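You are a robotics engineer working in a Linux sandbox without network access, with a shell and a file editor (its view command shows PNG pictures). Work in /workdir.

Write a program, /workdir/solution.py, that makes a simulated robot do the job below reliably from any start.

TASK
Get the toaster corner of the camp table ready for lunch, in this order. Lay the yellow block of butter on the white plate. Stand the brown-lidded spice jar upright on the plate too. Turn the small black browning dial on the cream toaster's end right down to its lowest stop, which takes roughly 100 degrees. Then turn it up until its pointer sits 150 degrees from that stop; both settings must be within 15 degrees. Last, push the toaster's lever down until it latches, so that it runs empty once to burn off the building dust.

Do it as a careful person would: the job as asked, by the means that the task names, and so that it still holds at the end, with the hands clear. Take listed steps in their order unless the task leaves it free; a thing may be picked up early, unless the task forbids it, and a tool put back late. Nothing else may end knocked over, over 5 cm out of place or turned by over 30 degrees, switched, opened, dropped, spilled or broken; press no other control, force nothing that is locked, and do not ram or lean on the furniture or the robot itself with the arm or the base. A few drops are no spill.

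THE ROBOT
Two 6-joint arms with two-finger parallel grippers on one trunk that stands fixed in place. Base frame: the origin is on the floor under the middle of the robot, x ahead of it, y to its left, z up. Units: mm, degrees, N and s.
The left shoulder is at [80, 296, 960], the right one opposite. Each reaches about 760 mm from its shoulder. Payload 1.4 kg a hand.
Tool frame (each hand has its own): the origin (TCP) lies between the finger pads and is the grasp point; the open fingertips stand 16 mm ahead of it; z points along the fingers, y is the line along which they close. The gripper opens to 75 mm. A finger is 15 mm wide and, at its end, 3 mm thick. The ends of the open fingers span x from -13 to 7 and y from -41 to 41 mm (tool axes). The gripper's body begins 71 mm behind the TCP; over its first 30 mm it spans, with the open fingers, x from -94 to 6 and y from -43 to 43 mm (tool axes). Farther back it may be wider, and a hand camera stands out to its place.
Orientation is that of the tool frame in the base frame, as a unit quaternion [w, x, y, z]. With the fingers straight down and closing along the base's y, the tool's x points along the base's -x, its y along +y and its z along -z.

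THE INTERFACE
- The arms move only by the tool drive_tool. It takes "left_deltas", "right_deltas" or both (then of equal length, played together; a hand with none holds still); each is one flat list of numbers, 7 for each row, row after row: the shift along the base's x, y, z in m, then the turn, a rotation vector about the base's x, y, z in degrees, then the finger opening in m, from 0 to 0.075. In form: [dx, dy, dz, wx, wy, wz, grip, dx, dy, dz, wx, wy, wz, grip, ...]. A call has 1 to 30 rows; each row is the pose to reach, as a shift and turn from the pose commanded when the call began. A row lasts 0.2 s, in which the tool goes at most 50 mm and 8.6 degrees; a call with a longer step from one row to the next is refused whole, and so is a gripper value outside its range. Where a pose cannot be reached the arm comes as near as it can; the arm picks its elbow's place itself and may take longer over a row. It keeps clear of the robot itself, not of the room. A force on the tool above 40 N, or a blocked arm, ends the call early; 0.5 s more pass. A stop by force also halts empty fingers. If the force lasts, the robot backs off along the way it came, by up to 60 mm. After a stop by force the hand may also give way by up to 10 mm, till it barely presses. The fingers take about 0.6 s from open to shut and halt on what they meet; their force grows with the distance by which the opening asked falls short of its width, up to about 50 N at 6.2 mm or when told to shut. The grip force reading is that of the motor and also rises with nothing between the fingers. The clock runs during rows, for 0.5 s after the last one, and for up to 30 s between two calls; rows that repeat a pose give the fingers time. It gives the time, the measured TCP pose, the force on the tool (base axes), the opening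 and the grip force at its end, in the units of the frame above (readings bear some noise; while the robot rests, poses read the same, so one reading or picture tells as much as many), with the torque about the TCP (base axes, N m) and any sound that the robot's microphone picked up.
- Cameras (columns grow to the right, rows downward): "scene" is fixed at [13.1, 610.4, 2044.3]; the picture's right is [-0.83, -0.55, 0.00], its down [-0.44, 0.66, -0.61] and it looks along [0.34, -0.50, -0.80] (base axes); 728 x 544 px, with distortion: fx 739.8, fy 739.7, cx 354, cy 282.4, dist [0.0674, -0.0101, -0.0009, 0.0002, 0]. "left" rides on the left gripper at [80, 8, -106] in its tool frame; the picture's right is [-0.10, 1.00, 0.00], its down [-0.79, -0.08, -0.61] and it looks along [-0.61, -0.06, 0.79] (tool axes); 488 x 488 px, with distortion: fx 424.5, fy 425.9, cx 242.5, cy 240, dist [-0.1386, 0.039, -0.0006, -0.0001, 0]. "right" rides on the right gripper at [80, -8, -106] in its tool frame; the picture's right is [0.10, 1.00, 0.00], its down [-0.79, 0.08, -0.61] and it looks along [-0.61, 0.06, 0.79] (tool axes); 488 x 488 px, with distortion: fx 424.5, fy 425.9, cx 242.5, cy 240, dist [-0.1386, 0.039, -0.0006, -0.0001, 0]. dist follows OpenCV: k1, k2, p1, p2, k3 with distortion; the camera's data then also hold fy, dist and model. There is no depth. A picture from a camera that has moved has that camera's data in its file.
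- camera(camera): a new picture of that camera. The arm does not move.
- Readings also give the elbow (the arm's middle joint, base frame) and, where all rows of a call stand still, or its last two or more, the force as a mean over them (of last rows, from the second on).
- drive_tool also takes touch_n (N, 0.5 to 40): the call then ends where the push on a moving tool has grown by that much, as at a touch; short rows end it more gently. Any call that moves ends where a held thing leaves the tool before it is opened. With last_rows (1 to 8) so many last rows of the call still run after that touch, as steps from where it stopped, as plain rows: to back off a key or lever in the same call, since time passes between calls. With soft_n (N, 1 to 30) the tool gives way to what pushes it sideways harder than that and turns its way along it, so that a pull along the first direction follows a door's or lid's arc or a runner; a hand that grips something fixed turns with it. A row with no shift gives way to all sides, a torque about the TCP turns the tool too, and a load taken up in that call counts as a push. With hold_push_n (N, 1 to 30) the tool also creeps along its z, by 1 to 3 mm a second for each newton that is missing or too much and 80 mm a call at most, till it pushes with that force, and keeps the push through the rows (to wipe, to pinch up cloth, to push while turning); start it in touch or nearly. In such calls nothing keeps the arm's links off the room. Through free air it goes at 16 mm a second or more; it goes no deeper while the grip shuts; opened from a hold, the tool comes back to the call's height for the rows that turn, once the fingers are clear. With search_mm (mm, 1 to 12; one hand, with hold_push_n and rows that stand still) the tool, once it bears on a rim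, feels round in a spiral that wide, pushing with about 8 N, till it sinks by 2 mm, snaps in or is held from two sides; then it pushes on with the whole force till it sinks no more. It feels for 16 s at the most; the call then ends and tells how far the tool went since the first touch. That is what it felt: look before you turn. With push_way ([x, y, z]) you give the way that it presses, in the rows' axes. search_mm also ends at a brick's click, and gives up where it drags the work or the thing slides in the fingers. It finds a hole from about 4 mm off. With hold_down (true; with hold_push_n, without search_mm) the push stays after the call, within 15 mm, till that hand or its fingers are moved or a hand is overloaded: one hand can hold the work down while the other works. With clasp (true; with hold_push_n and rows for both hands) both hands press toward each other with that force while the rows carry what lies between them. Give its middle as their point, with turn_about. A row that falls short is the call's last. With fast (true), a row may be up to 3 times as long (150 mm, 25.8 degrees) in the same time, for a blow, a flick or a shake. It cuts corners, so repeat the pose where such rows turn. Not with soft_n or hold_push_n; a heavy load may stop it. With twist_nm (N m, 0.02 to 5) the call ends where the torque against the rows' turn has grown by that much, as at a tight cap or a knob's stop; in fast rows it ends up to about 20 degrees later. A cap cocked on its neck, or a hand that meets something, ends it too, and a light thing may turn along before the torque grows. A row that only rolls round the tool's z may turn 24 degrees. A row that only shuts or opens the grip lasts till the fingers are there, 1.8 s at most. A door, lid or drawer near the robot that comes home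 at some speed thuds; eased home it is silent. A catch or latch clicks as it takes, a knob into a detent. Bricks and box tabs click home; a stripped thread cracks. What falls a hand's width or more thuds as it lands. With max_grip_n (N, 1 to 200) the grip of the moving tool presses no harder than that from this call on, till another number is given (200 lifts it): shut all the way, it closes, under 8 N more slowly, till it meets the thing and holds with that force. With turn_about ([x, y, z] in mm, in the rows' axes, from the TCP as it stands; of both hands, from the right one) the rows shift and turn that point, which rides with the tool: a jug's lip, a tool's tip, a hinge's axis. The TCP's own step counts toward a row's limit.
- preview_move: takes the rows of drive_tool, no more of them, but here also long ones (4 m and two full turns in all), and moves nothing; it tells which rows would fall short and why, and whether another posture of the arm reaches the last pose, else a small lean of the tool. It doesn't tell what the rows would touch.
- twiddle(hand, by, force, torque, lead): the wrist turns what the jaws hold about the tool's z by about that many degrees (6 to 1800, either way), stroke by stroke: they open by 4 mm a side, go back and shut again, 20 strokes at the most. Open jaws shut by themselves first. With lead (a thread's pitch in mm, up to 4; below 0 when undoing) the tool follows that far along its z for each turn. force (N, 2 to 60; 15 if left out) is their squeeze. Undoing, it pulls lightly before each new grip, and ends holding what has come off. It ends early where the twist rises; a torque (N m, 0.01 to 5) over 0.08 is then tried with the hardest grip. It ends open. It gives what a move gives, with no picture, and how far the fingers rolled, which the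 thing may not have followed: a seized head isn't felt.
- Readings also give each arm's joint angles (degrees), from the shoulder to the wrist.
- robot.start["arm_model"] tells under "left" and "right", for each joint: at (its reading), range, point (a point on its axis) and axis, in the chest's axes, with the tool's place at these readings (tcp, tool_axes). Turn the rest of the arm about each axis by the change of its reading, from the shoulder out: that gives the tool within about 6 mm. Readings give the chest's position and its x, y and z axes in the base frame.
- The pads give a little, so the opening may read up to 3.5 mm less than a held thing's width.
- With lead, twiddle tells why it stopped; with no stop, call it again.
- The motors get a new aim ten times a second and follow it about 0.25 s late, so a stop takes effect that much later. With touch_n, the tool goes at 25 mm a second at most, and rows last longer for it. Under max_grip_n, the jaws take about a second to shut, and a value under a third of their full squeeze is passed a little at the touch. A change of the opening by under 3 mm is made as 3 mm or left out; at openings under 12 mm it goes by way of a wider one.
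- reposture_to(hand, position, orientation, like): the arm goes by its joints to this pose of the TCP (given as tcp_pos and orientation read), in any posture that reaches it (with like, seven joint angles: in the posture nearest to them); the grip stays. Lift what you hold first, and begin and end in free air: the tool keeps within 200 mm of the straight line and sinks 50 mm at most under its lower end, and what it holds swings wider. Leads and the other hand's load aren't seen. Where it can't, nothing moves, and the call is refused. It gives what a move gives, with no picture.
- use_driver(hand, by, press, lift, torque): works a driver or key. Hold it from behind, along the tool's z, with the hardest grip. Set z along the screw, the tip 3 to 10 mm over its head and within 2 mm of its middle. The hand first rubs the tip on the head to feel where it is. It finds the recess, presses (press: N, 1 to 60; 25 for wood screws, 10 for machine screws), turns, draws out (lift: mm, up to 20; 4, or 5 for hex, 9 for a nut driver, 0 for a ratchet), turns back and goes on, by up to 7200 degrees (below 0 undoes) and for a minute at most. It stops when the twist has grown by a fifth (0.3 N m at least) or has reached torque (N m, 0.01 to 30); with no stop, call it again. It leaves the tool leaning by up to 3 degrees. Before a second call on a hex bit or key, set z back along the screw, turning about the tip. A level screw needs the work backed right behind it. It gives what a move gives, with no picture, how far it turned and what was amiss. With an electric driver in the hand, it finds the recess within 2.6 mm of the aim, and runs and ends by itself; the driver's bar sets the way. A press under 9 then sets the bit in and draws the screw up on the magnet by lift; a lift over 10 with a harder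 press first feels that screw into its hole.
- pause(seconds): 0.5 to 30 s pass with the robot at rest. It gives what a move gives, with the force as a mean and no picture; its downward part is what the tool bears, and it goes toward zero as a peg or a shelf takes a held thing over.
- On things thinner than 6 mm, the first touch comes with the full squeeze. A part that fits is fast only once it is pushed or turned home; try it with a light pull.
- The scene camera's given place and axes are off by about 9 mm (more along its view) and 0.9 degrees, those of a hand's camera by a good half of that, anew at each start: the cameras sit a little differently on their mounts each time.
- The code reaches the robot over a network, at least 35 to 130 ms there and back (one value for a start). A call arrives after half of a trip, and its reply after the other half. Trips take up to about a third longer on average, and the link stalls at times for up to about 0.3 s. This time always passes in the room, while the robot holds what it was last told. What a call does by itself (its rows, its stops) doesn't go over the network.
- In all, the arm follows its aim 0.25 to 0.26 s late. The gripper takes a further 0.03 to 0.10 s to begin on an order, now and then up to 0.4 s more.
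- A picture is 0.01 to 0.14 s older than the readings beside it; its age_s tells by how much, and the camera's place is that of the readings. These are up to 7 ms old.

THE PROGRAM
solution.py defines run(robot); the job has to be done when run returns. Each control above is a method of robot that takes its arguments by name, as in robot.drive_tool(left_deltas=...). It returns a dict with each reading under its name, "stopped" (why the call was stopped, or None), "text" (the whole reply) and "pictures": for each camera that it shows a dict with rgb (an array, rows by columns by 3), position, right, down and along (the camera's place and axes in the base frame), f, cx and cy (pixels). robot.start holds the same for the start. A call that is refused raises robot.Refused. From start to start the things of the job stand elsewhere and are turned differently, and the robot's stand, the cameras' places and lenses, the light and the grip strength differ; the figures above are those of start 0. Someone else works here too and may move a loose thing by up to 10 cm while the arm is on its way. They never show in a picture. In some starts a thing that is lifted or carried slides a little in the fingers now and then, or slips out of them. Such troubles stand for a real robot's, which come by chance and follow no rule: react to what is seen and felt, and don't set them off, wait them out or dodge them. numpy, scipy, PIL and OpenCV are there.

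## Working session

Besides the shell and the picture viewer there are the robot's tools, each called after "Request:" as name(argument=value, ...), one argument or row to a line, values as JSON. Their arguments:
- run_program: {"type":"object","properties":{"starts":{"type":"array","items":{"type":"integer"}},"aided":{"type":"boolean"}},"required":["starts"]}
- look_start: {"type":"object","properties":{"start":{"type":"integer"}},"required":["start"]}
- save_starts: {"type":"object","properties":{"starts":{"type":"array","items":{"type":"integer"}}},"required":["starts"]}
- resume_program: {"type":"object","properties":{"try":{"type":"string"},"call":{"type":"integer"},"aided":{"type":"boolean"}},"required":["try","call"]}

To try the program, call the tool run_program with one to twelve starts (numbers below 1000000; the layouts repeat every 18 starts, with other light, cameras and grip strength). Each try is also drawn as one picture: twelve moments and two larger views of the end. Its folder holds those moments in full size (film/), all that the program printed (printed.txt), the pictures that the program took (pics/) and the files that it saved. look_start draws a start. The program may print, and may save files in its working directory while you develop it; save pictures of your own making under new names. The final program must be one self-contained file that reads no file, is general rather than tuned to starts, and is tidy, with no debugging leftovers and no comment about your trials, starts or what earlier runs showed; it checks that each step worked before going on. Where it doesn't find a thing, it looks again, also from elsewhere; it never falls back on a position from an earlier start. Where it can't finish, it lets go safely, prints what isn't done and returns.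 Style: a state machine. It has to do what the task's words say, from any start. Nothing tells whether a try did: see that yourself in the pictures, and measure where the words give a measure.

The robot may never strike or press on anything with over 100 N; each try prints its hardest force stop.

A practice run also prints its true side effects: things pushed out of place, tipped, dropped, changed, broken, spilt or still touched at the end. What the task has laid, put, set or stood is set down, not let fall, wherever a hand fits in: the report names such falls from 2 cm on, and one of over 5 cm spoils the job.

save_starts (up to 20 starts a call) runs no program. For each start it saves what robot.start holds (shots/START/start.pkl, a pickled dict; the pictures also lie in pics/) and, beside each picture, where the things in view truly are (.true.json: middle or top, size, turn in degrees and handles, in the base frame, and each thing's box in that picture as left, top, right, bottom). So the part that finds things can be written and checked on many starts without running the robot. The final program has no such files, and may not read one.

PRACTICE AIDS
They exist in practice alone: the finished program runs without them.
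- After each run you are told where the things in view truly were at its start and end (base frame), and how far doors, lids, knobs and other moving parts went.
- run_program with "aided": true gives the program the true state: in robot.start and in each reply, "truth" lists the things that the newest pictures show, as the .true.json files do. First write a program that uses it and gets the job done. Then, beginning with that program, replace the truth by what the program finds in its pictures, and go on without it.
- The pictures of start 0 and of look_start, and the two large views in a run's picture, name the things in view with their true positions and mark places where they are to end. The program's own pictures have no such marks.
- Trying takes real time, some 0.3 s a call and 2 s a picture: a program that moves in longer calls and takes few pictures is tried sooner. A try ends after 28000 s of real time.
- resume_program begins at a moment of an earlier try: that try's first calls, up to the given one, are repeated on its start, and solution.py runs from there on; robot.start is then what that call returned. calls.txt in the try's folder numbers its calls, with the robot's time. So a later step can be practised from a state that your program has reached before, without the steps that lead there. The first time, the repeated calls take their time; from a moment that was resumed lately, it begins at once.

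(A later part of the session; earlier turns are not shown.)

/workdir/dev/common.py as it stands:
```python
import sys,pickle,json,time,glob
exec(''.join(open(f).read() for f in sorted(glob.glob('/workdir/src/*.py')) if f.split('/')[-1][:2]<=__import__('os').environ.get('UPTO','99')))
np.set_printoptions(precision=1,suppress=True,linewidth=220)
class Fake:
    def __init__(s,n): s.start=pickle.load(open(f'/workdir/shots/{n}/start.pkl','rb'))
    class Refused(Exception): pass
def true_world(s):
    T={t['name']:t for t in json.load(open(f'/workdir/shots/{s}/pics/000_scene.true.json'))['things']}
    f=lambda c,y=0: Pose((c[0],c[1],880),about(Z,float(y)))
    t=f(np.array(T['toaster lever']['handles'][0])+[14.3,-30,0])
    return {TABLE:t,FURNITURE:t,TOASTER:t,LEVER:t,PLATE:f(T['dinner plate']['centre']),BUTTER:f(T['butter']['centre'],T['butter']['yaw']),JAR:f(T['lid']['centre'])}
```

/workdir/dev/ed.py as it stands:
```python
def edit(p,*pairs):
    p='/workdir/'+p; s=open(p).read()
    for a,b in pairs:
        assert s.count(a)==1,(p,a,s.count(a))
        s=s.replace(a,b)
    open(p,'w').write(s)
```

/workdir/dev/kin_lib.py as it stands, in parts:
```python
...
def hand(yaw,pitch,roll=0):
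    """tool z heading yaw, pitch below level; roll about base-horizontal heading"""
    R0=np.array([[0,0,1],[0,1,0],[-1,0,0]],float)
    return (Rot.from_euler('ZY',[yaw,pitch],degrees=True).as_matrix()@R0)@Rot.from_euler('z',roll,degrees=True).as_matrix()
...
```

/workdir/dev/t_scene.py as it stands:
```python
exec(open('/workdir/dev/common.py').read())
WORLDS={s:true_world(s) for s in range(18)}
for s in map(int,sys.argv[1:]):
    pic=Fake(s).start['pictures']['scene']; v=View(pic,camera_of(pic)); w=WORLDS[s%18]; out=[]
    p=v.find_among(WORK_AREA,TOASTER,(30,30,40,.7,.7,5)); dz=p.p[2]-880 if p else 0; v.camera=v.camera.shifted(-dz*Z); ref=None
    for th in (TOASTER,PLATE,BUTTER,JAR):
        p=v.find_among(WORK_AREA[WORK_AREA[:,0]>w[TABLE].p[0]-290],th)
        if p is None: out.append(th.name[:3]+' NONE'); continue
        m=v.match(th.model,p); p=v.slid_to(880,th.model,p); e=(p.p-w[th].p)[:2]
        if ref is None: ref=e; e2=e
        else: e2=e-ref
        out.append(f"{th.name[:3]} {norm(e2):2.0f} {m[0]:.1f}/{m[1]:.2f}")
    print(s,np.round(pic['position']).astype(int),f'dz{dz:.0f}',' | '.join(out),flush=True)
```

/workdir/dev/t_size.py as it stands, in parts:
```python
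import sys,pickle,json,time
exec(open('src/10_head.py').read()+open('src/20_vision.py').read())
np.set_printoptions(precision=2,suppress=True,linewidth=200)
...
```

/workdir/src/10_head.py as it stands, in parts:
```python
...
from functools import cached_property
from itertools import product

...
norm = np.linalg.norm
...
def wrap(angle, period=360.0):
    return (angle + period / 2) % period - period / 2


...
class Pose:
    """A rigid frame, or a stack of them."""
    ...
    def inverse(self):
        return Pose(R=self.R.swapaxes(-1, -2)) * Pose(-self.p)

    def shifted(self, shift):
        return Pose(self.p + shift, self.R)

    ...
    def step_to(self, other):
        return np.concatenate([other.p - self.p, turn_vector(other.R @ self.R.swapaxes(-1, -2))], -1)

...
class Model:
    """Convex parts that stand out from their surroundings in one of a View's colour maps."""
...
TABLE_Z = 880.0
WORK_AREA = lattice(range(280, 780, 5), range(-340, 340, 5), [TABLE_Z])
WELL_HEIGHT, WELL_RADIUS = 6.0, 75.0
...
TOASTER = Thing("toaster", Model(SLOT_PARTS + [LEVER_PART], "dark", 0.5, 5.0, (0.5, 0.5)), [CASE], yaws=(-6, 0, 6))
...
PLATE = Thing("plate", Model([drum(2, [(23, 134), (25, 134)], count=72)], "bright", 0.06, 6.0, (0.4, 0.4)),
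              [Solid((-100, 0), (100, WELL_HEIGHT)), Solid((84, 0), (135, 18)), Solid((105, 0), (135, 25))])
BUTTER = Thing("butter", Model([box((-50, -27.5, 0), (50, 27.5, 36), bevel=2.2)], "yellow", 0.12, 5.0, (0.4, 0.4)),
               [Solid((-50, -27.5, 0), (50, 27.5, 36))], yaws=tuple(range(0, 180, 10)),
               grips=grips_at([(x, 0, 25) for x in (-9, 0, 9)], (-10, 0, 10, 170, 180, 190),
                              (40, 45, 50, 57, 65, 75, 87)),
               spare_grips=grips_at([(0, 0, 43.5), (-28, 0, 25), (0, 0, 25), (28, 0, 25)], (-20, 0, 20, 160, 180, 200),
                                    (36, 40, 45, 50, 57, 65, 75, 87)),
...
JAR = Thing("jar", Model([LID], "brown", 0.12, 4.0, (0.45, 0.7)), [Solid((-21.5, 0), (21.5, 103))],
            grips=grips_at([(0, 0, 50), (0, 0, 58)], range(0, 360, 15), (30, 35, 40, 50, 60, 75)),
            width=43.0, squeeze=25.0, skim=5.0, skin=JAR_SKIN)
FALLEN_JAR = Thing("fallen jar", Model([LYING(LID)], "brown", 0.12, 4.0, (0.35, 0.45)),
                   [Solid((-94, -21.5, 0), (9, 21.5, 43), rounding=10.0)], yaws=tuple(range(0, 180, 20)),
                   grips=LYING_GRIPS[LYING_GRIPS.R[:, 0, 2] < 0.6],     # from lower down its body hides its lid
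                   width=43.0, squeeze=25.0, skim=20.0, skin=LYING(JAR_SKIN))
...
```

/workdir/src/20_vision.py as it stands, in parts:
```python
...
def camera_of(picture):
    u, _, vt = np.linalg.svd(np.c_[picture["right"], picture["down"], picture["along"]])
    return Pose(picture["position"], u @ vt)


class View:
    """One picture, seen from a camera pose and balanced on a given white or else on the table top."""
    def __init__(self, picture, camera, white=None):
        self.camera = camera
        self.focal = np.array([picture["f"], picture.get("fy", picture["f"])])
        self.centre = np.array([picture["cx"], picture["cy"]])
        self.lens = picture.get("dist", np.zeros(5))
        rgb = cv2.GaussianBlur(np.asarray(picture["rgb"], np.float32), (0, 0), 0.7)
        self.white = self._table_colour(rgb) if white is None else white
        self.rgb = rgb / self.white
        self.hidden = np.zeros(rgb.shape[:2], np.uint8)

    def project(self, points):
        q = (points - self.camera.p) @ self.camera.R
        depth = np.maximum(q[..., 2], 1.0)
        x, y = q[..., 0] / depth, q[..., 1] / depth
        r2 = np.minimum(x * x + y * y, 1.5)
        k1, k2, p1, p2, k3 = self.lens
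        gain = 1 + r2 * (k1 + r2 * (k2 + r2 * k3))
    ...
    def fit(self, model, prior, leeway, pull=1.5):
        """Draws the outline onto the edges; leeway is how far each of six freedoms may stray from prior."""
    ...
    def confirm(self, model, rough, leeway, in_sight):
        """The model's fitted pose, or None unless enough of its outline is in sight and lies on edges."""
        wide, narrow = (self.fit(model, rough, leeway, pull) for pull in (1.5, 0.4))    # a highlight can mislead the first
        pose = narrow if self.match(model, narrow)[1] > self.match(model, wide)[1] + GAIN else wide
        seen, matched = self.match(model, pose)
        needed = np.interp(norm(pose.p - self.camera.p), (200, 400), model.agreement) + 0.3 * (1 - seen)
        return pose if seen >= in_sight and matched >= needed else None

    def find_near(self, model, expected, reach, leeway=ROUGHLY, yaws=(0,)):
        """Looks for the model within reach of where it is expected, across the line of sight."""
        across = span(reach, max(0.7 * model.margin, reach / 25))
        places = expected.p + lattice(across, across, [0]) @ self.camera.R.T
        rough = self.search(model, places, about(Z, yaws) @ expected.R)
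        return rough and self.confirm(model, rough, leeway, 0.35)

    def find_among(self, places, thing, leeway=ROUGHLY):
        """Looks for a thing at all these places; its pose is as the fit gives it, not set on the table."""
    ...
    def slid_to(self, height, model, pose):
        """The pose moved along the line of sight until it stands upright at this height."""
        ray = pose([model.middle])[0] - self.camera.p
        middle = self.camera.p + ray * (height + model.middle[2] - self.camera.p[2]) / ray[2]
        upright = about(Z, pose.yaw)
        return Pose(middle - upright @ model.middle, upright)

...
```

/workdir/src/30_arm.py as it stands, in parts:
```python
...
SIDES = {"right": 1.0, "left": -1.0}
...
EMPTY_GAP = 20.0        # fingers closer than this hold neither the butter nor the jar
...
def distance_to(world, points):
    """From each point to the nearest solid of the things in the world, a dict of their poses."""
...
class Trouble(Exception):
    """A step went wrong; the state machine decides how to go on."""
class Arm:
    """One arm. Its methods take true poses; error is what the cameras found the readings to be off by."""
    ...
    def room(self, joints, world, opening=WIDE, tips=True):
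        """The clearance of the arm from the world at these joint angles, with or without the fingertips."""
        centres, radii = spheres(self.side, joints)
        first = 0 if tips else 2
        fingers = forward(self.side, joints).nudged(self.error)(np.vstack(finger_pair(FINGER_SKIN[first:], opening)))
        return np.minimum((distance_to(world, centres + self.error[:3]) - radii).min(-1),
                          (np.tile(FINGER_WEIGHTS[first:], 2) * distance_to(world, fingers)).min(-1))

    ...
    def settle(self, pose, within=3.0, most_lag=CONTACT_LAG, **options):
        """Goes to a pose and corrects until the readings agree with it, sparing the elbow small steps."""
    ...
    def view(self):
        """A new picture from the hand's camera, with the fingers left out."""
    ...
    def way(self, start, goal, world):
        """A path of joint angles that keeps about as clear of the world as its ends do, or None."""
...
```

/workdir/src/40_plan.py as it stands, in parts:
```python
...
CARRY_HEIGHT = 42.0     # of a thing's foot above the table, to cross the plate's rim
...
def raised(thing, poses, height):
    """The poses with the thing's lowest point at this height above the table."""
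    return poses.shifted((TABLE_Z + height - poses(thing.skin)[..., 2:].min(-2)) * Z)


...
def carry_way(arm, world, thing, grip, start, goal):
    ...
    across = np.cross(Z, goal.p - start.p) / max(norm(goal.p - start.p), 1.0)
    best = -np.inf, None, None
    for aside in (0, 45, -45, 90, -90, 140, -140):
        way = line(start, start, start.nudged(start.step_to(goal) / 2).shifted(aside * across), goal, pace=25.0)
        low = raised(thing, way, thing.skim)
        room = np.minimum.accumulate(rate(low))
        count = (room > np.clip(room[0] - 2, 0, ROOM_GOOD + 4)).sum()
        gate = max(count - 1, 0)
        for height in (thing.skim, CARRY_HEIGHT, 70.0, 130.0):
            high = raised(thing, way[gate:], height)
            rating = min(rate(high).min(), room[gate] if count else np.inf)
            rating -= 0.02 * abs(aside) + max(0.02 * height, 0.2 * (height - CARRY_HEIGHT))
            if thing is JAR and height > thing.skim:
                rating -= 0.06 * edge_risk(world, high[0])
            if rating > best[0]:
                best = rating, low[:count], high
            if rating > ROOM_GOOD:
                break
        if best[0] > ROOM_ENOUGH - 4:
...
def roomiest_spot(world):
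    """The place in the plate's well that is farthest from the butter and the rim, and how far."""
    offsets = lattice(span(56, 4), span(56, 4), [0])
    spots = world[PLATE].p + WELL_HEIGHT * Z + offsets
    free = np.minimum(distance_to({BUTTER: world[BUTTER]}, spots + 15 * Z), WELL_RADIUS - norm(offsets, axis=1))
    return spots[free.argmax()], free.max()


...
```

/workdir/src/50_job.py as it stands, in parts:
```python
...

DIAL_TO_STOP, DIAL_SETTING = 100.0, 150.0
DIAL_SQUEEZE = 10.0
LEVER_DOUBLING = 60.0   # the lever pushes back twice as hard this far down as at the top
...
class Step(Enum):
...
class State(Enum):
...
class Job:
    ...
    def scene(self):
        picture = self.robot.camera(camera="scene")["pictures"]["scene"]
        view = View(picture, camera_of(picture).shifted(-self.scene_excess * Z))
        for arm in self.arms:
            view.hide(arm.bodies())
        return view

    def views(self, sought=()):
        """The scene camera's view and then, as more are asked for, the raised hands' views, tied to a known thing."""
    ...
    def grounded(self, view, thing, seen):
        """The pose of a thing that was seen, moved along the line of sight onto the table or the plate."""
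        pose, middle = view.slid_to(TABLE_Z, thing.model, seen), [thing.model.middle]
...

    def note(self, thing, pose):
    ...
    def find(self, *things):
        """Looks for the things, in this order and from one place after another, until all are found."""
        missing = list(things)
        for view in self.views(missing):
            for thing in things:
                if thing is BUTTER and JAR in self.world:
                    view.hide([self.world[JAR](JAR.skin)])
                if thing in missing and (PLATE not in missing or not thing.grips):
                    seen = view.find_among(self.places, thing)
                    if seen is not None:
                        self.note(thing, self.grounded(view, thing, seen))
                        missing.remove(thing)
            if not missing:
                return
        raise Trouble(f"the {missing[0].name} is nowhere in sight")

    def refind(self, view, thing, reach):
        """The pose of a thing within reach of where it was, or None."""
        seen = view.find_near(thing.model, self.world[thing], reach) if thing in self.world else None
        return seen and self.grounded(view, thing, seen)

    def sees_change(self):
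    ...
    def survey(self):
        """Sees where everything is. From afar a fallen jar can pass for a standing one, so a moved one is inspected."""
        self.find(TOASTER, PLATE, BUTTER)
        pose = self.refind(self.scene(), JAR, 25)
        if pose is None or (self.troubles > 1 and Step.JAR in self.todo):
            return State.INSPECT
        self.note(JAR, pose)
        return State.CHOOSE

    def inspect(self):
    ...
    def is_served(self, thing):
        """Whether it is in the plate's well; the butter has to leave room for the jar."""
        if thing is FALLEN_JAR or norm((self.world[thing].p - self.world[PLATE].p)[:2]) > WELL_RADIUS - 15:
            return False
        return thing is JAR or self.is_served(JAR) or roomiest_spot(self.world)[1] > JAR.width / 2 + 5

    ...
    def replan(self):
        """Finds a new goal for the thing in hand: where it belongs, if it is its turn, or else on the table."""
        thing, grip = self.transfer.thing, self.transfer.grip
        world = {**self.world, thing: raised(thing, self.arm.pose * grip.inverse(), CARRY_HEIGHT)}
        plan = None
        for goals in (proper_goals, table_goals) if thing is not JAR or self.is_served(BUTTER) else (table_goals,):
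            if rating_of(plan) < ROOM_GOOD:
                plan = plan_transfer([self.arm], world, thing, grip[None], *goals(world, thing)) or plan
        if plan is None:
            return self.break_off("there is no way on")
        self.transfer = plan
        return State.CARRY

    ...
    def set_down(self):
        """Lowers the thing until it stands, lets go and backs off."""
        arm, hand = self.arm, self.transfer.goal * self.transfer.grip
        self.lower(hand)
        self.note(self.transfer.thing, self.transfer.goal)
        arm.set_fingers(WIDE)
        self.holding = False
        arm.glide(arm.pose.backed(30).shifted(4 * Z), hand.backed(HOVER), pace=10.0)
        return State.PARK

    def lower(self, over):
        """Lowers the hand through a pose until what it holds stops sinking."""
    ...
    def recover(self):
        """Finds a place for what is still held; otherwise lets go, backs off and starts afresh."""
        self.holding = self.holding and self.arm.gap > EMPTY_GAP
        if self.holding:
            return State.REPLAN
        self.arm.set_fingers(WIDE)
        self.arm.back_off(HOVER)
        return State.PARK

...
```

```bash
cd /workdir && sed -i 's/+ GAIN else wide/+ 0.1 else wide/' src/20_vision.py && cat > dev/t_level.py <<'EOF'
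exec(open('/workdir/dev/common.py').read())
def level(v,places):
    seen=v.find_among(places,PLATE,(40,40,25,4,4,1))
    if seen is None: return False
    for _ in range(2):
        cam=Pose(v.camera.p,seen.R.T@v.camera.R); plate=cam*v.camera.inverse()*seen
        v.camera=cam.shifted((TABLE_Z-plate.p[2])*Z)
        seen=v.fit(PLATE.model,Pose([*plate.p[:2],TABLE_Z]),(40,40,25,4,4,1))
    return True
for s in [27,149,118,119,136,158,108,141]:
    L=pickle.load(open(f'runs/029_start{s}/log.pkl','rb')); w=true_world(s%18)
    start=pickle.load(open(f'runs/029_start{s}/start.pkl','rb'))
    class R: pass
    R.start=start
    for arm in SIDES:
        a=Arm(R,arm)
        for e in L:
            if e.get('tag') in ('A',) and e['arm']==arm:
                R.camera=lambda camera: e['reply']
                v=a.view(); cam0=v.camera
                for mode in ('raw','lev'):
                    v.camera=cam0; o=mode
                    if mode=='lev':
                        o+='+' if level(v,WORK_AREA) else '-'; o+=str(cam0.step_to(v.camera)[2:5])
                    for th in (TOASTER,PLATE,BUTTER,JAR):
                        p=v.find_among(WORK_AREA,th)
                        if p is None: o+=f' {th.name[:3]} --'; continue
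                        q=v.slid_to(880,th.model,p); o+=f" {th.name[:3]} {(q.p-w[th].p)[:2].round()}"
                        if th in(TOASTER,BUTTER): o+=f"/{wrap(p.yaw-w[th].yaw,180):.0f}"
                    print(s,arm[0],o,flush=True)
EOF
python3 dev/t_level.py; python3 - <<'EOF'
import pickle,numpy as np,os
rows=[]
for s in sorted(map(int,os.listdir('/workdir/shots'))):
    p=pickle.load(open(f'/workdir/shots/{s}/start.pkl','rb'))['pictures']['scene']; c=np.array(p['position']); d=c-[500,0,880]
    rows.append((round(np.degrees(np.arcsin(d[2]/np.linalg.norm(d)))),round(np.degrees(np.arcsin(-p['along'][2]))),s))
print(sorted(rows)[:14])
EOF
```

```text
27 r raw toa [-42. -14.]/2 pla -- but [ -2. -10.]/2 jar --
27 r lev-[0. 0. 0.] toa [-42. -14.]/2 pla -- but [ -2. -10.]/2 jar --
27 l raw toa -- pla [-27.  14.] but [-31.  33.]/3 jar --
27 l lev+[-16.6  -2.8  -2.1] toa [-72.  39.]/2 pla [-26.  -1.] but [-6. -9.]/3 jar --
149 r raw toa [48. 28.]/0 pla [17. 31.] but [ 7. 14.]/-0 jar [6. 9.]
149 r lev+[-0.3 -1.4  0.1] toa [-3.  3.]/1 pla [-2.  4.] but [-2.  4.]/1 jar [0. 4.]
149 l raw toa -- pla [-76.  16.] but [-52.  34.]/-1 jar --
149 l lev+[24.4 -1.9  4.2] toa -- pla [-86.   4.] but [-52.   3.]/-1 jar --
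118 r raw toa [40. 28.]/-0 pla [14. 30.] but [ 5. 15.]/-1 jar [ 6. 11.]
118 r lev+[-4.5 -1.1 -0.3] toa [-10.   1.]/0 pla [-4.  4.] but [-5.  3.]/-0 jar [-5.  5.]
118 l raw toa -- pla -- but [-68.  50.]/-3 jar --
118 l lev-[0. 0. 0.] toa -- pla -- but [-68.  50.]/-3 jar --
119 r raw toa -- pla -- but [23. 17.]/7 jar [21. 21.]
119 r lev-[0. 0. 0.] toa -- pla -- but [23. 17.]/7 jar [21. 21.]
119 l raw toa -- pla [ 70. -37.] but [ 107. -100.]/-6 jar --
119 l lev+[-2.4  0.5  3.5] toa [ -6. -18.]/-1 pla [ -4. -15.] but [-10. -16.]/-1 jar --
136 r raw toa [31. 22.]/1 pla [11. 26.] but [ 4. 13.]/-1 jar --
136 r lev+[-4.4 -0.9 -0.3] toa [-7.  2.]/1 pla [-3.  4.] but [-4.  3.]/-1 jar --
136 l raw toa -- pla [-77.  31.] but [-65.  46.]/-2 jar --
136 l lev+[29.2  2.1  2.6] toa -- pla [-75.  39.] but [-70.  50.]/-1 jar --
158 r raw toa [-11.   8.]/3 pla -- but [-5. -1.]/3 jar [4. 8.]
158 r lev-[0. 0. 0.] toa [-11.   8.]/3 pla -- but [-5. -1.]/3 jar [4. 8.]
158 l raw toa [-54.  23.]/-1 pla [-7.  2.] but [-16.  11.]/-0 jar --
158 l lev+[-1.1 -0.6 -0.8] toa [-2. -2.]/-1 pla [ 2. -2.] but [-3. -1.]/-1 jar --
108 r raw toa [139.  70.]/4 pla [41. 41.] but [27. 19.]/-1 jar [26. 11.]
108 r lev+[-2.2 -1.6  0.9] toa [-6. -8.]/-1 pla [ 3. -3.] but [-2. -3.]/-1 jar [-3. -2.]
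108 l raw toa [-87.  57.]/8 pla [-8. 11.] but [-20.  19.]/3 jar --
108 l lev+[-13.5  -3.    0.4] toa -- pla [-24.   3.] but [-18.   1.]/4 jar --
141 r raw toa -- pla -- but [56. 52.]/-1 jar --
141 r lev-[0. 0. 0.] toa -- pla -- but [56. 52.]/-1 jar --
141 l raw toa [-114.   61.]/-1 pla [-21.   8.] but [-24.  25.]/-2 jar [-47.  35.]
141 l lev+[ 1.7 -1.1 -0.9] toa [-4. -6.]/-1 pla [ 3. -6.] but [-3. -2.]/-1 jar [-3. -6.]
[(19, 10, 72), (39, 29, 148), (39, 32, 114), (39, 34, 149), (39, 35, 27), (41, 30, 145), (42, 38, 64), (43, 36, 59), (44, 32, 125), (44, 33, 104), (45, 36, 65), (46, 36, 14), (46, 37, 7), (46, 37, 16)]
```

```bash
cd /workdir && ls runs/031_start30 runs/031_start30/film; cat runs/031_start30/printed.txt | head; cat > dev/t_land.py <<'EOF'
exec(open('/workdir/dev/common.py').read())
for f in sorted(glob.glob('runs/02[35]_start*/log.pkl')+glob.glob('runs/03*_start*/log.pkl')):
    L=pickle.load(open(f,'rb')); out=[]
    for e in L:
        if e.get('held')=='lowered':
            th={'jar':JAR,'butter':BUTTER,'fallen jar':FALLEN_JAR}[e['thing']]
            P=Pose(*e['hand'])*Pose(*e['grip']).inverse()
            out.append(f"{e['thing'][0]}{P.p[2]-880:.0f}")
    print(f[5:-8],' '.join(out),end=' | ')
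EOF
python3 dev/t_land.py
```

```text
runs/031_start30:
calls.txt
film
film.png
log.pkl
notes.txt
pics
printed.txt
solution.py
start.pkl

runs/031_start30/film:
00_0s.png
01_40s.png
02_64s.png
03_96s.png
04_122s.png
05_132s.png
06_178s.png
07_225s.png
08_271s.png
09_339s.png
10_359s.png
11_407s.png
done: butter laid on the plate
done: spice jar stood on the plate
done: dial turned down to its stop
done: dial turned up by 150 degrees
done: lever latched
023_start18 b2 j11 | 023_start19 j-2 b0 | 023_start20 b1 b3 j1 | 023_start21 b10 j1 | 023_start22 b6 j-2 | 023_start23 b4 j9 | 025_start19 j-2 b10 j10 | 025_start24 b6 b5 b1 j10 | 025_start25 b8 j10 | 025_start26 b5 j4 | 025_start27  | 025_start28 b3 j8 | 025_start29 b7 j1 j-1 b12 j11 | 030_start118 b3 j8 | 030_start136 b3 j8 | 030_start149 b7 j9 | 030_start27 b10 j12 | 031_start30 b5 j-3 j2 | 031_start31 b6 j4 | 031_start32 b3 j10 | 031_start33 b2 j37 | 031_start34 b0 j8 | 031_start35 j-0 b1 b3 j1 | 031_start36 b3 j-1 j9 | 031_start37 b5 b1 b2 j1 | 031_start38 b1 b3 j1 | 031_start39 b3 b-0 b4 b4 j-1 j4 | 031_start40 b5 j6 | 031_start41 b5 b4 j8 | 
```

```bash
cd /workdir && cat > dev/t_flat.py <<'EOF'
exec(open('/workdir/dev/common.py').read())
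for s in (33,36):
    L=pickle.load(open(f'runs/031_start{s}/log.pkl','rb')); w=true_world(s%18)
    e=[e for e in L if e['call']=='camera' and e['kw']['camera']=='scene'][1]
    print(s,[ (t.name,w[t].p) for t in (TOASTER,PLATE,BUTTER,JAR)])
    for parts,col,con,pose,cam,hid in e['fits']:
        m=Model(parts,col,con,3); v=View(e['reply']['pictures']['scene'],Pose(*cam)); 
        print('  ',col,pose and (pose[0],v.slid_to(880,m,Pose(*pose)).p))
pic=Fake(72).start['pictures']['scene']
EOF
python3 dev/t_flat.py; python3 dev/t_scene.py 72; python3 dev/t_anchor.py | grep ' A ' | cut -c1-200
```

```text
33 [('toaster', array([666.3, -80. , 880. ])), ('plate', array([510., 130., 880.])), ('butter', array([399., -98., 880.])), ('jar', array([ 533., -110.,  880.]))]
   dark None
   bright (array([561.7, 189.6, 878.2]), array([561.5, 181.3, 880. ]))
36 [('toaster', array([616.3, -30. , 880. ])), ('plate', array([460., 180., 880.])), ('butter', array([467., -68., 880.])), ('jar', array([ 463., -194.,  880.]))]
   dark (array([631.3, -21.4, 879.9]), array([631.7, -22.4, 880. ]))
   bright (array([472.5, 181.6, 877.9]), array([469.8, 184.5, 880. ]))
72 [-299  922 1289] dz0 toa NONE | pla  6 1.0/0.61 | but  9 1.0/0.96 | jar  9 1.0/0.95
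27 r A P end  4,11/ 2 toa  5, 6/ 2 | T pla  6, 6 | TP but  4, 8 jar    -- end  6, 2/ 0
27 l A P end  4, 4/ 0 toa  6, 5/ 1 | T pla  9,22 | TP but 14,22 jar    -- end 14,13/ 3
149 r A P end  1, 1/ 1 toa  2, 1/ 0 | T pla 13, 5 | TP but  5,10 jar 11, 5 end  5, 7/ 2
149 l A P end  5, 4/-2 toa  4, 5/-1 | T pla  7,24 | TP but 15,23 jar 26,21 end 17,18/ 3
118 r A P end  2, 5/ 1 toa  6, 1/ 0 | T pla  5, 5 | TP but  5, 4 jar  8,13 end  7, 1/-1
118 l A P end 15,14/-3 toa 14,14/-3 | T pla  9,17 | TP but  4,15 jar    -- end  9, 9/ 1
119 r A P end  1, 1/ 1 toa  1, 7/ 0 | T pla  5, 8 | TP but 10, 6 jar  7,14 end  9, 7/-1
119 l A P end 12,12/-4 toa 11,14/-3 | T pla 15, 7 | TP but 16,16 jar    -- end 12,11/-4
136 r A P end  2, 3/ 1 toa  5, 3/ 1 | T pla  9, 7 | TP but  9, 5 jar    -- end 11, 7/-1
136 l A P end 14,13/-3 toa 14,15/-3 | T pla  7,18 | TP but  4,14 jar    -- end  9,10/ 1
158 r A P end  5,18/ 3 toa 16,10/ 1 | T pla    -- | TP but  4,10 jar  4, 2 end  6, 7/ 1
158 l A P end  7, 6/-2 toa  8, 9/-2 | T pla  7,25 | TP but 12,20 jar 18,15 end 18,19/ 3
108 r A P end  6, 1/-1 toa 12, 3/-1 | T pla  8, 8 | TP but 10, 5 jar 14,15 end 11, 5/-2
108 l A P end  5, 6/ 1 toa  6, 7/ 1 | T pla  7,20 | TP but  9,18 jar    -- end 11,12/ 2
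141 r A P end  1, 8/ 0 toa  5, 5/ 1 | T pla  8,11 | TP but  3, 6 jar  4, 2 end  5, 3/-1
141 l A P end 10,10/-2 toa 10,10/-2 | T pla  6,13 | TP but  4,12 jar  5, 5 end  6, 6/ 1
```

```bash
cd /workdir && cp -r src /tmp/src_before_flat && python3 - <<'EOF'
exec(open('dev/ed.py').read())
edit('src/10_head.py',('from itertools import product','from itertools import islice, product'))
edit('src/20_vision.py',
('''        self.hidden = np.zeros(rgb.shape[:2], np.uint8)

''','''        self.hidden = np.zeros(rgb.shape[:2], np.uint8)
        self.grazing = False

    def can_place(self, thing):
        """Whether it tells where such a thing lies; a grazing view misleads about the small ones."""
        return not (self.grazing and thing.grips)

'''),
('''        wide, narrow = (self.fit(model, rough, leeway, pull) for pull in (1.5, 0.4))    # a highlight can mislead the first
''','''        wide, narrow = (self.fit(model, rough, leeway, pull) for pull in (1.5, 0.4))   # a glint can draw the wide fit
'''))
edit('src/40_plan.py',
('''    """The place in the plate's well that is farthest from the butter and the rim, and how far."""
''','''    """The place in the plate's well that is farthest from the rim and, more so, from the butter, and how far."""
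'''),
('''    free = np.minimum(distance_to({BUTTER: world[BUTTER]}, spots + 15 * Z), WELL_RADIUS - norm(offsets, axis=1))
''','''    free = np.minimum(distance_to({BUTTER: world[BUTTER]}, spots + 15 * Z) - 9, WELL_RADIUS - norm(offsets, axis=1))
'''))
edit('src/50_job.py',
('''DIAL_TO_STOP, DIAL_SETTING = 100.0, 150.0
''','''GRAZING_ANGLE = 33.0    # a scene camera that stands lower than this over the table has a grazing view
DIAL_TO_STOP, DIAL_SETTING = 100.0, 150.0
'''),
('''        view = View(picture, camera_of(picture).shifted(-self.scene_excess * Z))
''','''        view = View(picture, camera_of(picture).shifted(-self.scene_excess * Z))
        ray = view.camera.p - WORK_AREA.mean(0)
        view.grazing = ray[2] < np.sin(np.radians(GRAZING_ANGLE)) * norm(ray)
'''),
('''                if thing in missing and (PLATE not in missing or not thing.grips):
''','''                if thing in missing and view.can_place(thing) and (PLATE not in missing or not thing.grips):
'''),
('''        seen = view.find_near(thing.model, self.world[thing], reach) if thing in self.world else None
        return seen and self.grounded(view, thing, seen)
''','''        if thing not in self.world or not view.can_place(thing):
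            return None
        seen = view.find_near(thing.model, self.world[thing], reach)
        return seen and self.grounded(view, thing, seen)
'''),
('''        pose = self.refind(self.scene(), JAR, 25)
        if pose is None or (self.troubles > 1 and Step.JAR in self.todo):
            return State.INSPECT
        self.note(JAR, pose)
        return State.CHOOSE
''','''        if JAR in self.world and (self.troubles < 2 or Step.JAR not in self.todo):
            for view in islice(self.views(), 3):
                if pose := self.refind(view, JAR, 25):
                    self.note(JAR, pose)
                    return State.CHOOSE
        return State.INSPECT
'''),
('''roomiest_spot(self.world)[1] > JAR.width / 2 + 5''','''roomiest_spot(self.world)[1] > JAR.width / 2'''),
('''        """Finds a new goal for the thing in hand: where it belongs, if it is its turn, or else on the table."""
        thing, grip = self.transfer.thing, self.transfer.grip
        world = {**self.world, thing: raised(thing, self.arm.pose * grip.inverse(), CARRY_HEIGHT)}
        plan = None
        for goals in (proper_goals, table_goals) if thing is not JAR or self.is_served(BUTTER) else (table_goals,):
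''','''        """Finds a new goal for the thing in hand: where it belongs, if it is its turn, or else on the table."""
        in_turn = self.transfer.thing is not JAR or self.is_served(BUTTER)
        return self.reroute(proper_goals, table_goals) if in_turn else self.reroute(table_goals)

    def reroute(self, *kinds_of_goals):
        """Sends the thing in hand to the first kind of goal that it can be taken to with good room."""
        thing, grip = self.transfer.thing, self.transfer.grip
        world = {**self.world, thing: raised(thing, self.arm.pose * grip.inverse(), CARRY_HEIGHT)}
        plan = None
        for goals in kinds_of_goals:
'''),
('''        self.lower(hand)
        self.note(''','''        self.lower(hand)
        if arm.pose.p[2] - hand.p[2] > 20 + 8 * self.troubles:
            raise Trouble(f"the {self.transfer.thing.name} has come down on something")
        self.note('''),
('''        """Finds a place for what is still held; otherwise lets go, backs off and starts afresh."""
        self.holding = self.holding and self.arm.gap > EMPTY_GAP
        if self.holding:
            return State.REPLAN
''','''        """Takes what is still held to a free spot; otherwise lets go, backs off and starts afresh."""
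        self.holding = self.holding and self.arm.gap > EMPTY_GAP
        if self.holding:
            return self.reroute(table_goals)
'''))
EOF
python3 --version; grep -n "def carry" -A 18 src/50_job.py | head -30
```

```text
Python 3.13.15
291:    def carry(self):
292-        """Carries the thing to just above its goal, keeping it low so that a slip does little harm."""
293-        arm, thing, grip, goal = self.arm, self.transfer.thing, self.transfer.grip, self.transfer.goal
294-        _, low, high = carry_way(arm, self.world, thing, grip, arm.pose * grip.inverse(), goal)
295-        if len(low.p) > 1:
296-            arm.glide(*low[1:] * grip)
297-            self.check_hold()
298-            if self.sees_change():
299-                return State.REPLAN
300-        arm.settle(high[0] * grip, within=4.0, pace=10.0, most_lag=np.inf)
301-        if self.has_slid():
302-            self.slides += 1
303-            return self.break_off("it has slid in the fingers")
304-        arm.glide(*high[1:] * grip, goal.shifted(min(thing.skim + 10, 20) * Z) * grip)
305-        self.check_hold()
306-        return State.REPLAN if self.sees_change() else State.SET_DOWN
307-
308-    def replan(self):
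309-        """Finds a new goal for the thing in hand: where it belongs, if it is its turn, or else on the table."""
```

```bash
cd /workdir && python3 - <<'EOF'
exec(open('dev/ed.py').read())
edit('src/50_job.py',
('''            raise Trouble(f"the {self.transfer.thing.name} has come down on something")
''','''            arm.settle(arm.pose.shifted(20 * Z), within=5.0, pace=5.0, most_lag=np.inf)
            raise Trouble(f"the {self.transfer.thing.name} has come down on something")
'''))
edit('src/40_plan.py',
('''        for height in (thing.skim, CARRY_HEIGHT, 70.0, 130.0):
            high = raised(thing, way[gate:], height)
''','''        floor = 0.0 if count else start(thing.skin)[:, 2].min() - TABLE_Z
        for height in (thing.skim, CARRY_HEIGHT, 70.0, 130.0):
            high = raised(thing, way[gate:], max(height, floor))
'''))
EOF
dev/build.sh dev/rec.py
```

```text
(no output)
```

Request:
run_program(
  starts=[33,36,72,40],
)

```text
start 33: the program ran to its end; ended at 744 s after 323 calls; force stops 0; side effects: none; picture: runs/034_start33/film.png
truly, at the start (base frame, mm): butter middle [399.0, -98.0, 898.0], turned -81.0 degrees; dinner plate middle [510.0, 130.0, 892.0], turned 180.0 degrees; spice jar middle [533.0, -110.0, 930.0], turned -68.0 degrees; toaster lever middle [771.0, -50.0, 1006.0], slid to -0.0 (shut 0.0, open 76.0); microwave door middle [408.0, 556.0, 1021.0], turned to 0.0 degrees (shut 0.0, open 100.0); microwave power dial middle [380.0, 327.0, 1074.0], turned to 180.0 degrees (shut 0.0, open 180.0); microwave timer dial middle [380.0, 327.0, 977.0], turned to 0.0 degrees (shut 0.0, open 300.0); lid middle [533.0, -110.0, 974.0], turned -68.0 degrees; slice of bread middle [533.0, 431.0, 1157.0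]; slice of bread middle [533.0, 571.0, 1157.0]; microwave turntable middle [573.0, 548.0, 928.0], turned to 0.0 degrees (shut 0.0, open 90.0)
truly, at the end (base frame, mm): butter middle [532.0, 145.0, 904.0], turned -17.0 degrees; dinner plate middle [510.0, 130.0, 892.0], turned -180.0 degrees; spice jar middle [517.0, 69.0, 936.0], turned -70.0 degrees; toaster browning dial middle [661.0, -79.0, 918.0], turned to 150.1 degrees (shut 0.0, open 250.0); toaster lever middle [771.0, -49.0, 931.0], slid to 75.4 (shut 0.0, open 76.0); microwave timer dial middle [380.0, 327.0, 977.0], turned to 0.0 degrees (shut 0.0, open 300.0); microwave power dial middle [380.0, 327.0, 1074.0], turned to 180.0 degrees (shut 0.0, open 180.0); microwave door middle [408.0, 556.0, 1021.0], turned to 0.0 degrees (shut 0.0, open 100.0); lid middle [517.0, 69.0, 981.0], turned -70.0 degrees; slice of bread middle [533.0, 431.0, 1157.0]
truly, parts that move: toaster lever slides from 0 (shut) to 76 (open) mm: -0 at the start, -0 to 75.4 on the way, 75.4 at the end; microwave door turns from 0 (shut) to 100 (open) degrees: 0 at the start, 0 to 0 on the way, 0 at the end; microwave power dial turns from 0 (shut) to 180 (open) degrees: 180 at the start, 180 to 180 on the way, 180 at the end; microwave timer dial turns from 0 (shut) to 300 (open) degrees: 0 at the start, 0 to 0 on the way, 0 at the end; microwave turntable turns from 0 (shut) to 90 (open) degrees: 0 at the start, 0 to 0 on the way, 0 at the end; toaster browning dial turns from 0 (shut) to 250 (open) degrees: 100 at the start, -0 to 151.5 on the way, 150.1 at the end; toaster cancel button slides from 0 (shut) to 2 (open) mm: -0 at the start, -0 to -0 on the way, -0 at the end
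done: butter laid on the plate
PICK: the jar is 26 mm from where it was
PICK: the jar is 27 mm from where it was
CHOOSE: neither arm can take the fallen jar where it belongs
done: spice jar stood on the plate
done: dial turned down to its stop
done: dial turned up by 150 degrees
REACH_LEVER: the toaster is not in sight where it was
done: lever latched

start 36: the program ran to its end; ended at 415 s after 205 calls; force stops 0; side effects: none; picture: runs/034_start36/film.png
truly, at the start (base frame, mm): butter middle [467.0, -68.0, 898.0], turned -169.0 degrees; dinner plate middle [460.0, 180.0, 892.0], turned 180.0 degrees; spice jar middle [463.0, -194.0, 930.0], turned -106.0 degrees; toaster browning dial middle [612.0, -30.0, 918.0], turned to 100.0 degrees (shut 0.0, open 250.0); microwave power dial middle [330.0, 377.0, 1074.0], turned to 180.0 degrees (shut 0.0, open 180.0); microwave timer dial middle [330.0, 377.0, 977.0], turned to 0.0 degrees (shut 0.0, open 300.0); lid middle [463.0, -194.0, 974.0], turned -106.0 degrees; toaster cancel button middle [615.0, 30.0, 918.0], slid to -0.0 (shut 0.0, open 2.0); microwave door middle [358.0, 606.0, 1021.0], turned to 0.0 degrees (shut 0.0, open 100.0); toaster middle [752.0, 0.0, 975.0], turned -90.0 degrees; green hand towel middle [639.0, -522.0, 913.0], its own corners [[768.0, -349.0, 913.0], [526.0, -346.0, 913.0], [517.0, -687.0, 913.0], [760.0, -690.0, 913.0]], 100% lying open
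truly, at the end (base frame, mm): butter middle [459.0, 210.0, 904.0], turned -171.0 degrees; dinner plate middle [460.0, 180.0, 892.0], turned 180.0 degrees; spice jar middle [472.0, 138.0, 936.0], turned -77.0 degrees; toaster browning dial middle [611.0, -30.0, 918.0], turned to 150.4 degrees (shut 0.0, open 250.0); toaster lever middle [721.0, 0.0, 931.0], slid to 75.4 (shut 0.0, open 76.0); microwave timer dial middle [330.0, 377.0, 977.0], turned to 0.0 degrees (shut 0.0, open 300.0); microwave power dial middle [330.0, 377.0, 1074.0], turned to 180.0 degrees (shut 0.0, open 180.0); lid middle [472.0, 138.0, 981.0], turned -77.0 degrees; microwave door middle [358.0, 606.0, 1021.0], turned to 0.0 degrees (shut 0.0, open 100.0)
truly, parts that move: toaster browning dial turns from 0 (shut) to 250 (open) degrees: 100 at the start, -0 to 150.5 on the way, 150.4 at the end; microwave power dial turns from 0 (shut) to 180 (open) degrees: 180 at the start, 180 to 180 on the way, 180 at the end; microwave timer dial turns from 0 (shut) to 300 (open) degrees: 0 at the start, 0 to 0 on the way, 0 at the end; toaster cancel button slides from 0 (shut) to 2 (open) mm: -0 at the start, -0 to -0 on the way, -0 at the end; microwave door turns from 0 (shut) to 100 (open) degrees: 0 at the start, 0 to 0 on the way, 0 at the end; toaster lever slides from 0 (shut) to 76 (open) mm: -0 at the start, -0 to 75.4 on the way, 75.4 at the end
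done: butter laid on the plate
done: spice jar stood on the plate
done: dial turned down to its stop
done: dial turned up by 150 degrees
done: lever latched

start 72: the program ran to its end; ended at 529 s after 233 calls; force stops 0; side effects: none; picture: runs/034_start72/film.png
truly, at the start (base frame, mm): butter middle [467.0, -68.0, 898.0], turned -169.0 degrees; dinner plate middle [460.0, 180.0, 892.0], turned 180.0 degrees; spice jar middle [463.0, -194.0, 930.0], turned -106.0 degrees; toaster browning dial middle [612.0, -30.0, 918.0], turned to 100.0 degrees (shut 0.0, open 250.0); toaster lever middle [721.0, 0.0, 1006.0], slid to -0.0 (shut 0.0, open 76.0); microwave power dial middle [330.0, 377.0, 1074.0], turned to 180.0 degrees (shut 0.0, open 180.0); microwave timer dial middle [330.0, 377.0, 977.0], turned to 0.0 degrees (shut 0.0, open 300.0); lid middle [463.0, -194.0, 974.0], turned -106.0 degrees; toaster cancel button middle [615.0, 30.0, 918.0], slid to -0.0 (shut 0.0, open 2.0); slice of bread middle [580.0, 481.0, 1157.0]; microwave door middle [358.0, 606.0, 1021.0], turned to 0.0 degrees (shut 0.0, open 100.0); microwave turntable middle [523.0, 598.0, 928.0], turned to 0.0 degrees (shut 0.0, open 90.0); toaster middle [752.0, 0.0, 975.0], turned -90.0 degrees; green hand towel middle [639.0, -522.0, 913.0], its own corners [[768.0, -349.0, 913.0], [526.0, -346.0, 913.0], [517.0, -687.0, 913.0], [760.0, -690.0, 913.0]], 100% lying open
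truly, at the end (base frame, mm): butter middle [466.0, 209.0, 904.0], turned -169.0 degrees; dinner plate middle [461.0, 181.0, 892.0], turned 180.0 degrees; spice jar middle [476.0, 130.0, 936.0], turned -62.0 degrees; toaster browning dial middle [611.0, -30.0, 918.0], turned to 150.1 degrees (shut 0.0, open 250.0); toaster lever middle [721.0, 0.0, 931.0], slid to 75.4 (shut 0.0, open 76.0); microwave timer dial middle [330.0, 377.0, 977.0], turned to 0.0 degrees (shut 0.0, open 300.0); microwave power dial middle [330.0, 377.0, 1074.0], turned to 180.0 degrees (shut 0.0, open 180.0); lid middle [476.0, 130.0, 981.0], turned -62.0 degrees; microwave door middle [358.0, 606.0, 1021.0], turned to 0.0 degrees (shut 0.0, open 100.0)
truly, parts that move: toaster browning dial turns from 0 (shut) to 250 (open) degrees: 100 at the start, -0 to 151.6 on the way, 150.1 at the end; toaster lever slides from 0 (shut) to 76 (open) mm: -0 at the start, -0 to 75.4 on the way, 75.4 at the end; microwave power dial turns from 0 (shut) to 180 (open) degrees: 180 at the start, 180 to 180 on the way, 180 at the end; microwave timer dial turns from 0 (shut) to 300 (open) degrees: 0 at the start, 0 to 0 on the way, 0 at the end; toaster cancel button slides from 0 (shut) to 2 (open) mm: -0 at the start, -0 to -0 on the way, -0 at the end; microwave door turns from 0 (shut) to 100 (open) degrees: 0 at the start, 0 to 0 on the way, 0 at the end; microwave turntable turns from 0 (shut) to 90 (open) degrees: 0 at the start, 0 to 0 on the way, 0 at the end
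PICK: the butter is 25 mm from where it was
PICK: the butter is 25 mm from where it was
done: butter laid on the plate
done: spice jar stood on the plate
done: dial turned down to its stop
done: dial turned up by 150 degrees
done: lever latched

start 40: the program ran to its end; ended at 298 s after 164 calls; force stops 0; side effects: none; picture: runs/034_start40/film.png
truly, at the start (base frame, mm): butter middle [439.0, -37.0, 898.0], turned -13.0 degrees; dinner plate middle [512.0, 184.0, 892.0], turned 93.0 degrees; spice jar middle [543.0, -68.0, 930.0], turned -31.0 degrees; toaster browning dial middle [662.0, 20.0, 918.0], turned to 100.0 degrees (shut 0.0, open 250.0); toaster lever middle [771.0, 50.0, 1006.0], slid to -0.0 (shut 0.0, open 76.0); microwave power dial middle [380.0, 426.0, 1074.0], turned to 180.0 degrees (shut 0.0, open 180.0); lid middle [543.0, -68.0, 974.0], turned -31.0 degrees; microwave door middle [408.0, 656.0, 1021.0], turned to 0.0 degrees (shut 0.0, open 100.0); toaster cancel button middle [665.0, 80.0, 918.0], slid to -0.0 (shut 0.0, open 2.0); green hand towel middle [689.0, -472.0, 913.0], its own corners [[818.0, -299.0, 913.0], [576.0, -296.0, 913.0], [567.0, -637.0, 913.0], [810.0, -640.0, 913.0]], 100% lying open
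truly, at the end (base frame, mm): butter middle [514.0, 210.0, 904.0], turned -11.0 degrees; dinner plate middle [512.0, 184.0, 892.0], turned 93.0 degrees; spice jar middle [494.0, 150.0, 936.0], turned -20.0 degrees; toaster browning dial middle [658.0, 15.0, 918.0], turned to 150.4 degrees (shut 0.0, open 250.0); toaster lever middle [767.0, 47.0, 931.0], slid to 75.4 (shut 0.0, open 76.0); microwave timer dial middle [380.0, 426.0, 977.0], turned to 0.0 degrees (shut 0.0, open 300.0); microwave power dial middle [380.0, 426.0, 1074.0], turned to 180.0 degrees (shut 0.0, open 180.0); lid middle [494.0, 150.0, 981.0], turned -20.0 degrees; microwave door middle [408.0, 656.0, 1021.0], turned to 0.0 degrees (shut 0.0, open 100.0)
truly, parts that move: toaster browning dial turns from 0 (shut) to 250 (open) degrees: 100 at the start, 0 to 150.5 on the way, 150.4 at the end; toaster lever slides from 0 (shut) to 76 (open) mm: -0 at the start, -0 to 75.4 on the way, 75.4 at the end; microwave power dial turns from 0 (shut) to 180 (open) degrees: 180 at the start, 180 to 180 on the way, 180 at the end; microwave door turns from 0 (shut) to 100 (open) degrees: 0 at the start, 0 to 0 on the way, 0 at the end; toaster cancel button slides from 0 (shut) to 2 (open) mm: -0 at the start, -0 to -0 on the way, -0 at the end; microwave timer dial turns from 0 (shut) to 300 (open) degrees: 0 at the start, 0 to 0 on the way, 0 at the end
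done: butter laid on the plate
done: spice jar stood on the plate
done: dial turned down to its stop
done: dial turned up by 150 degrees
done: lever latched
```

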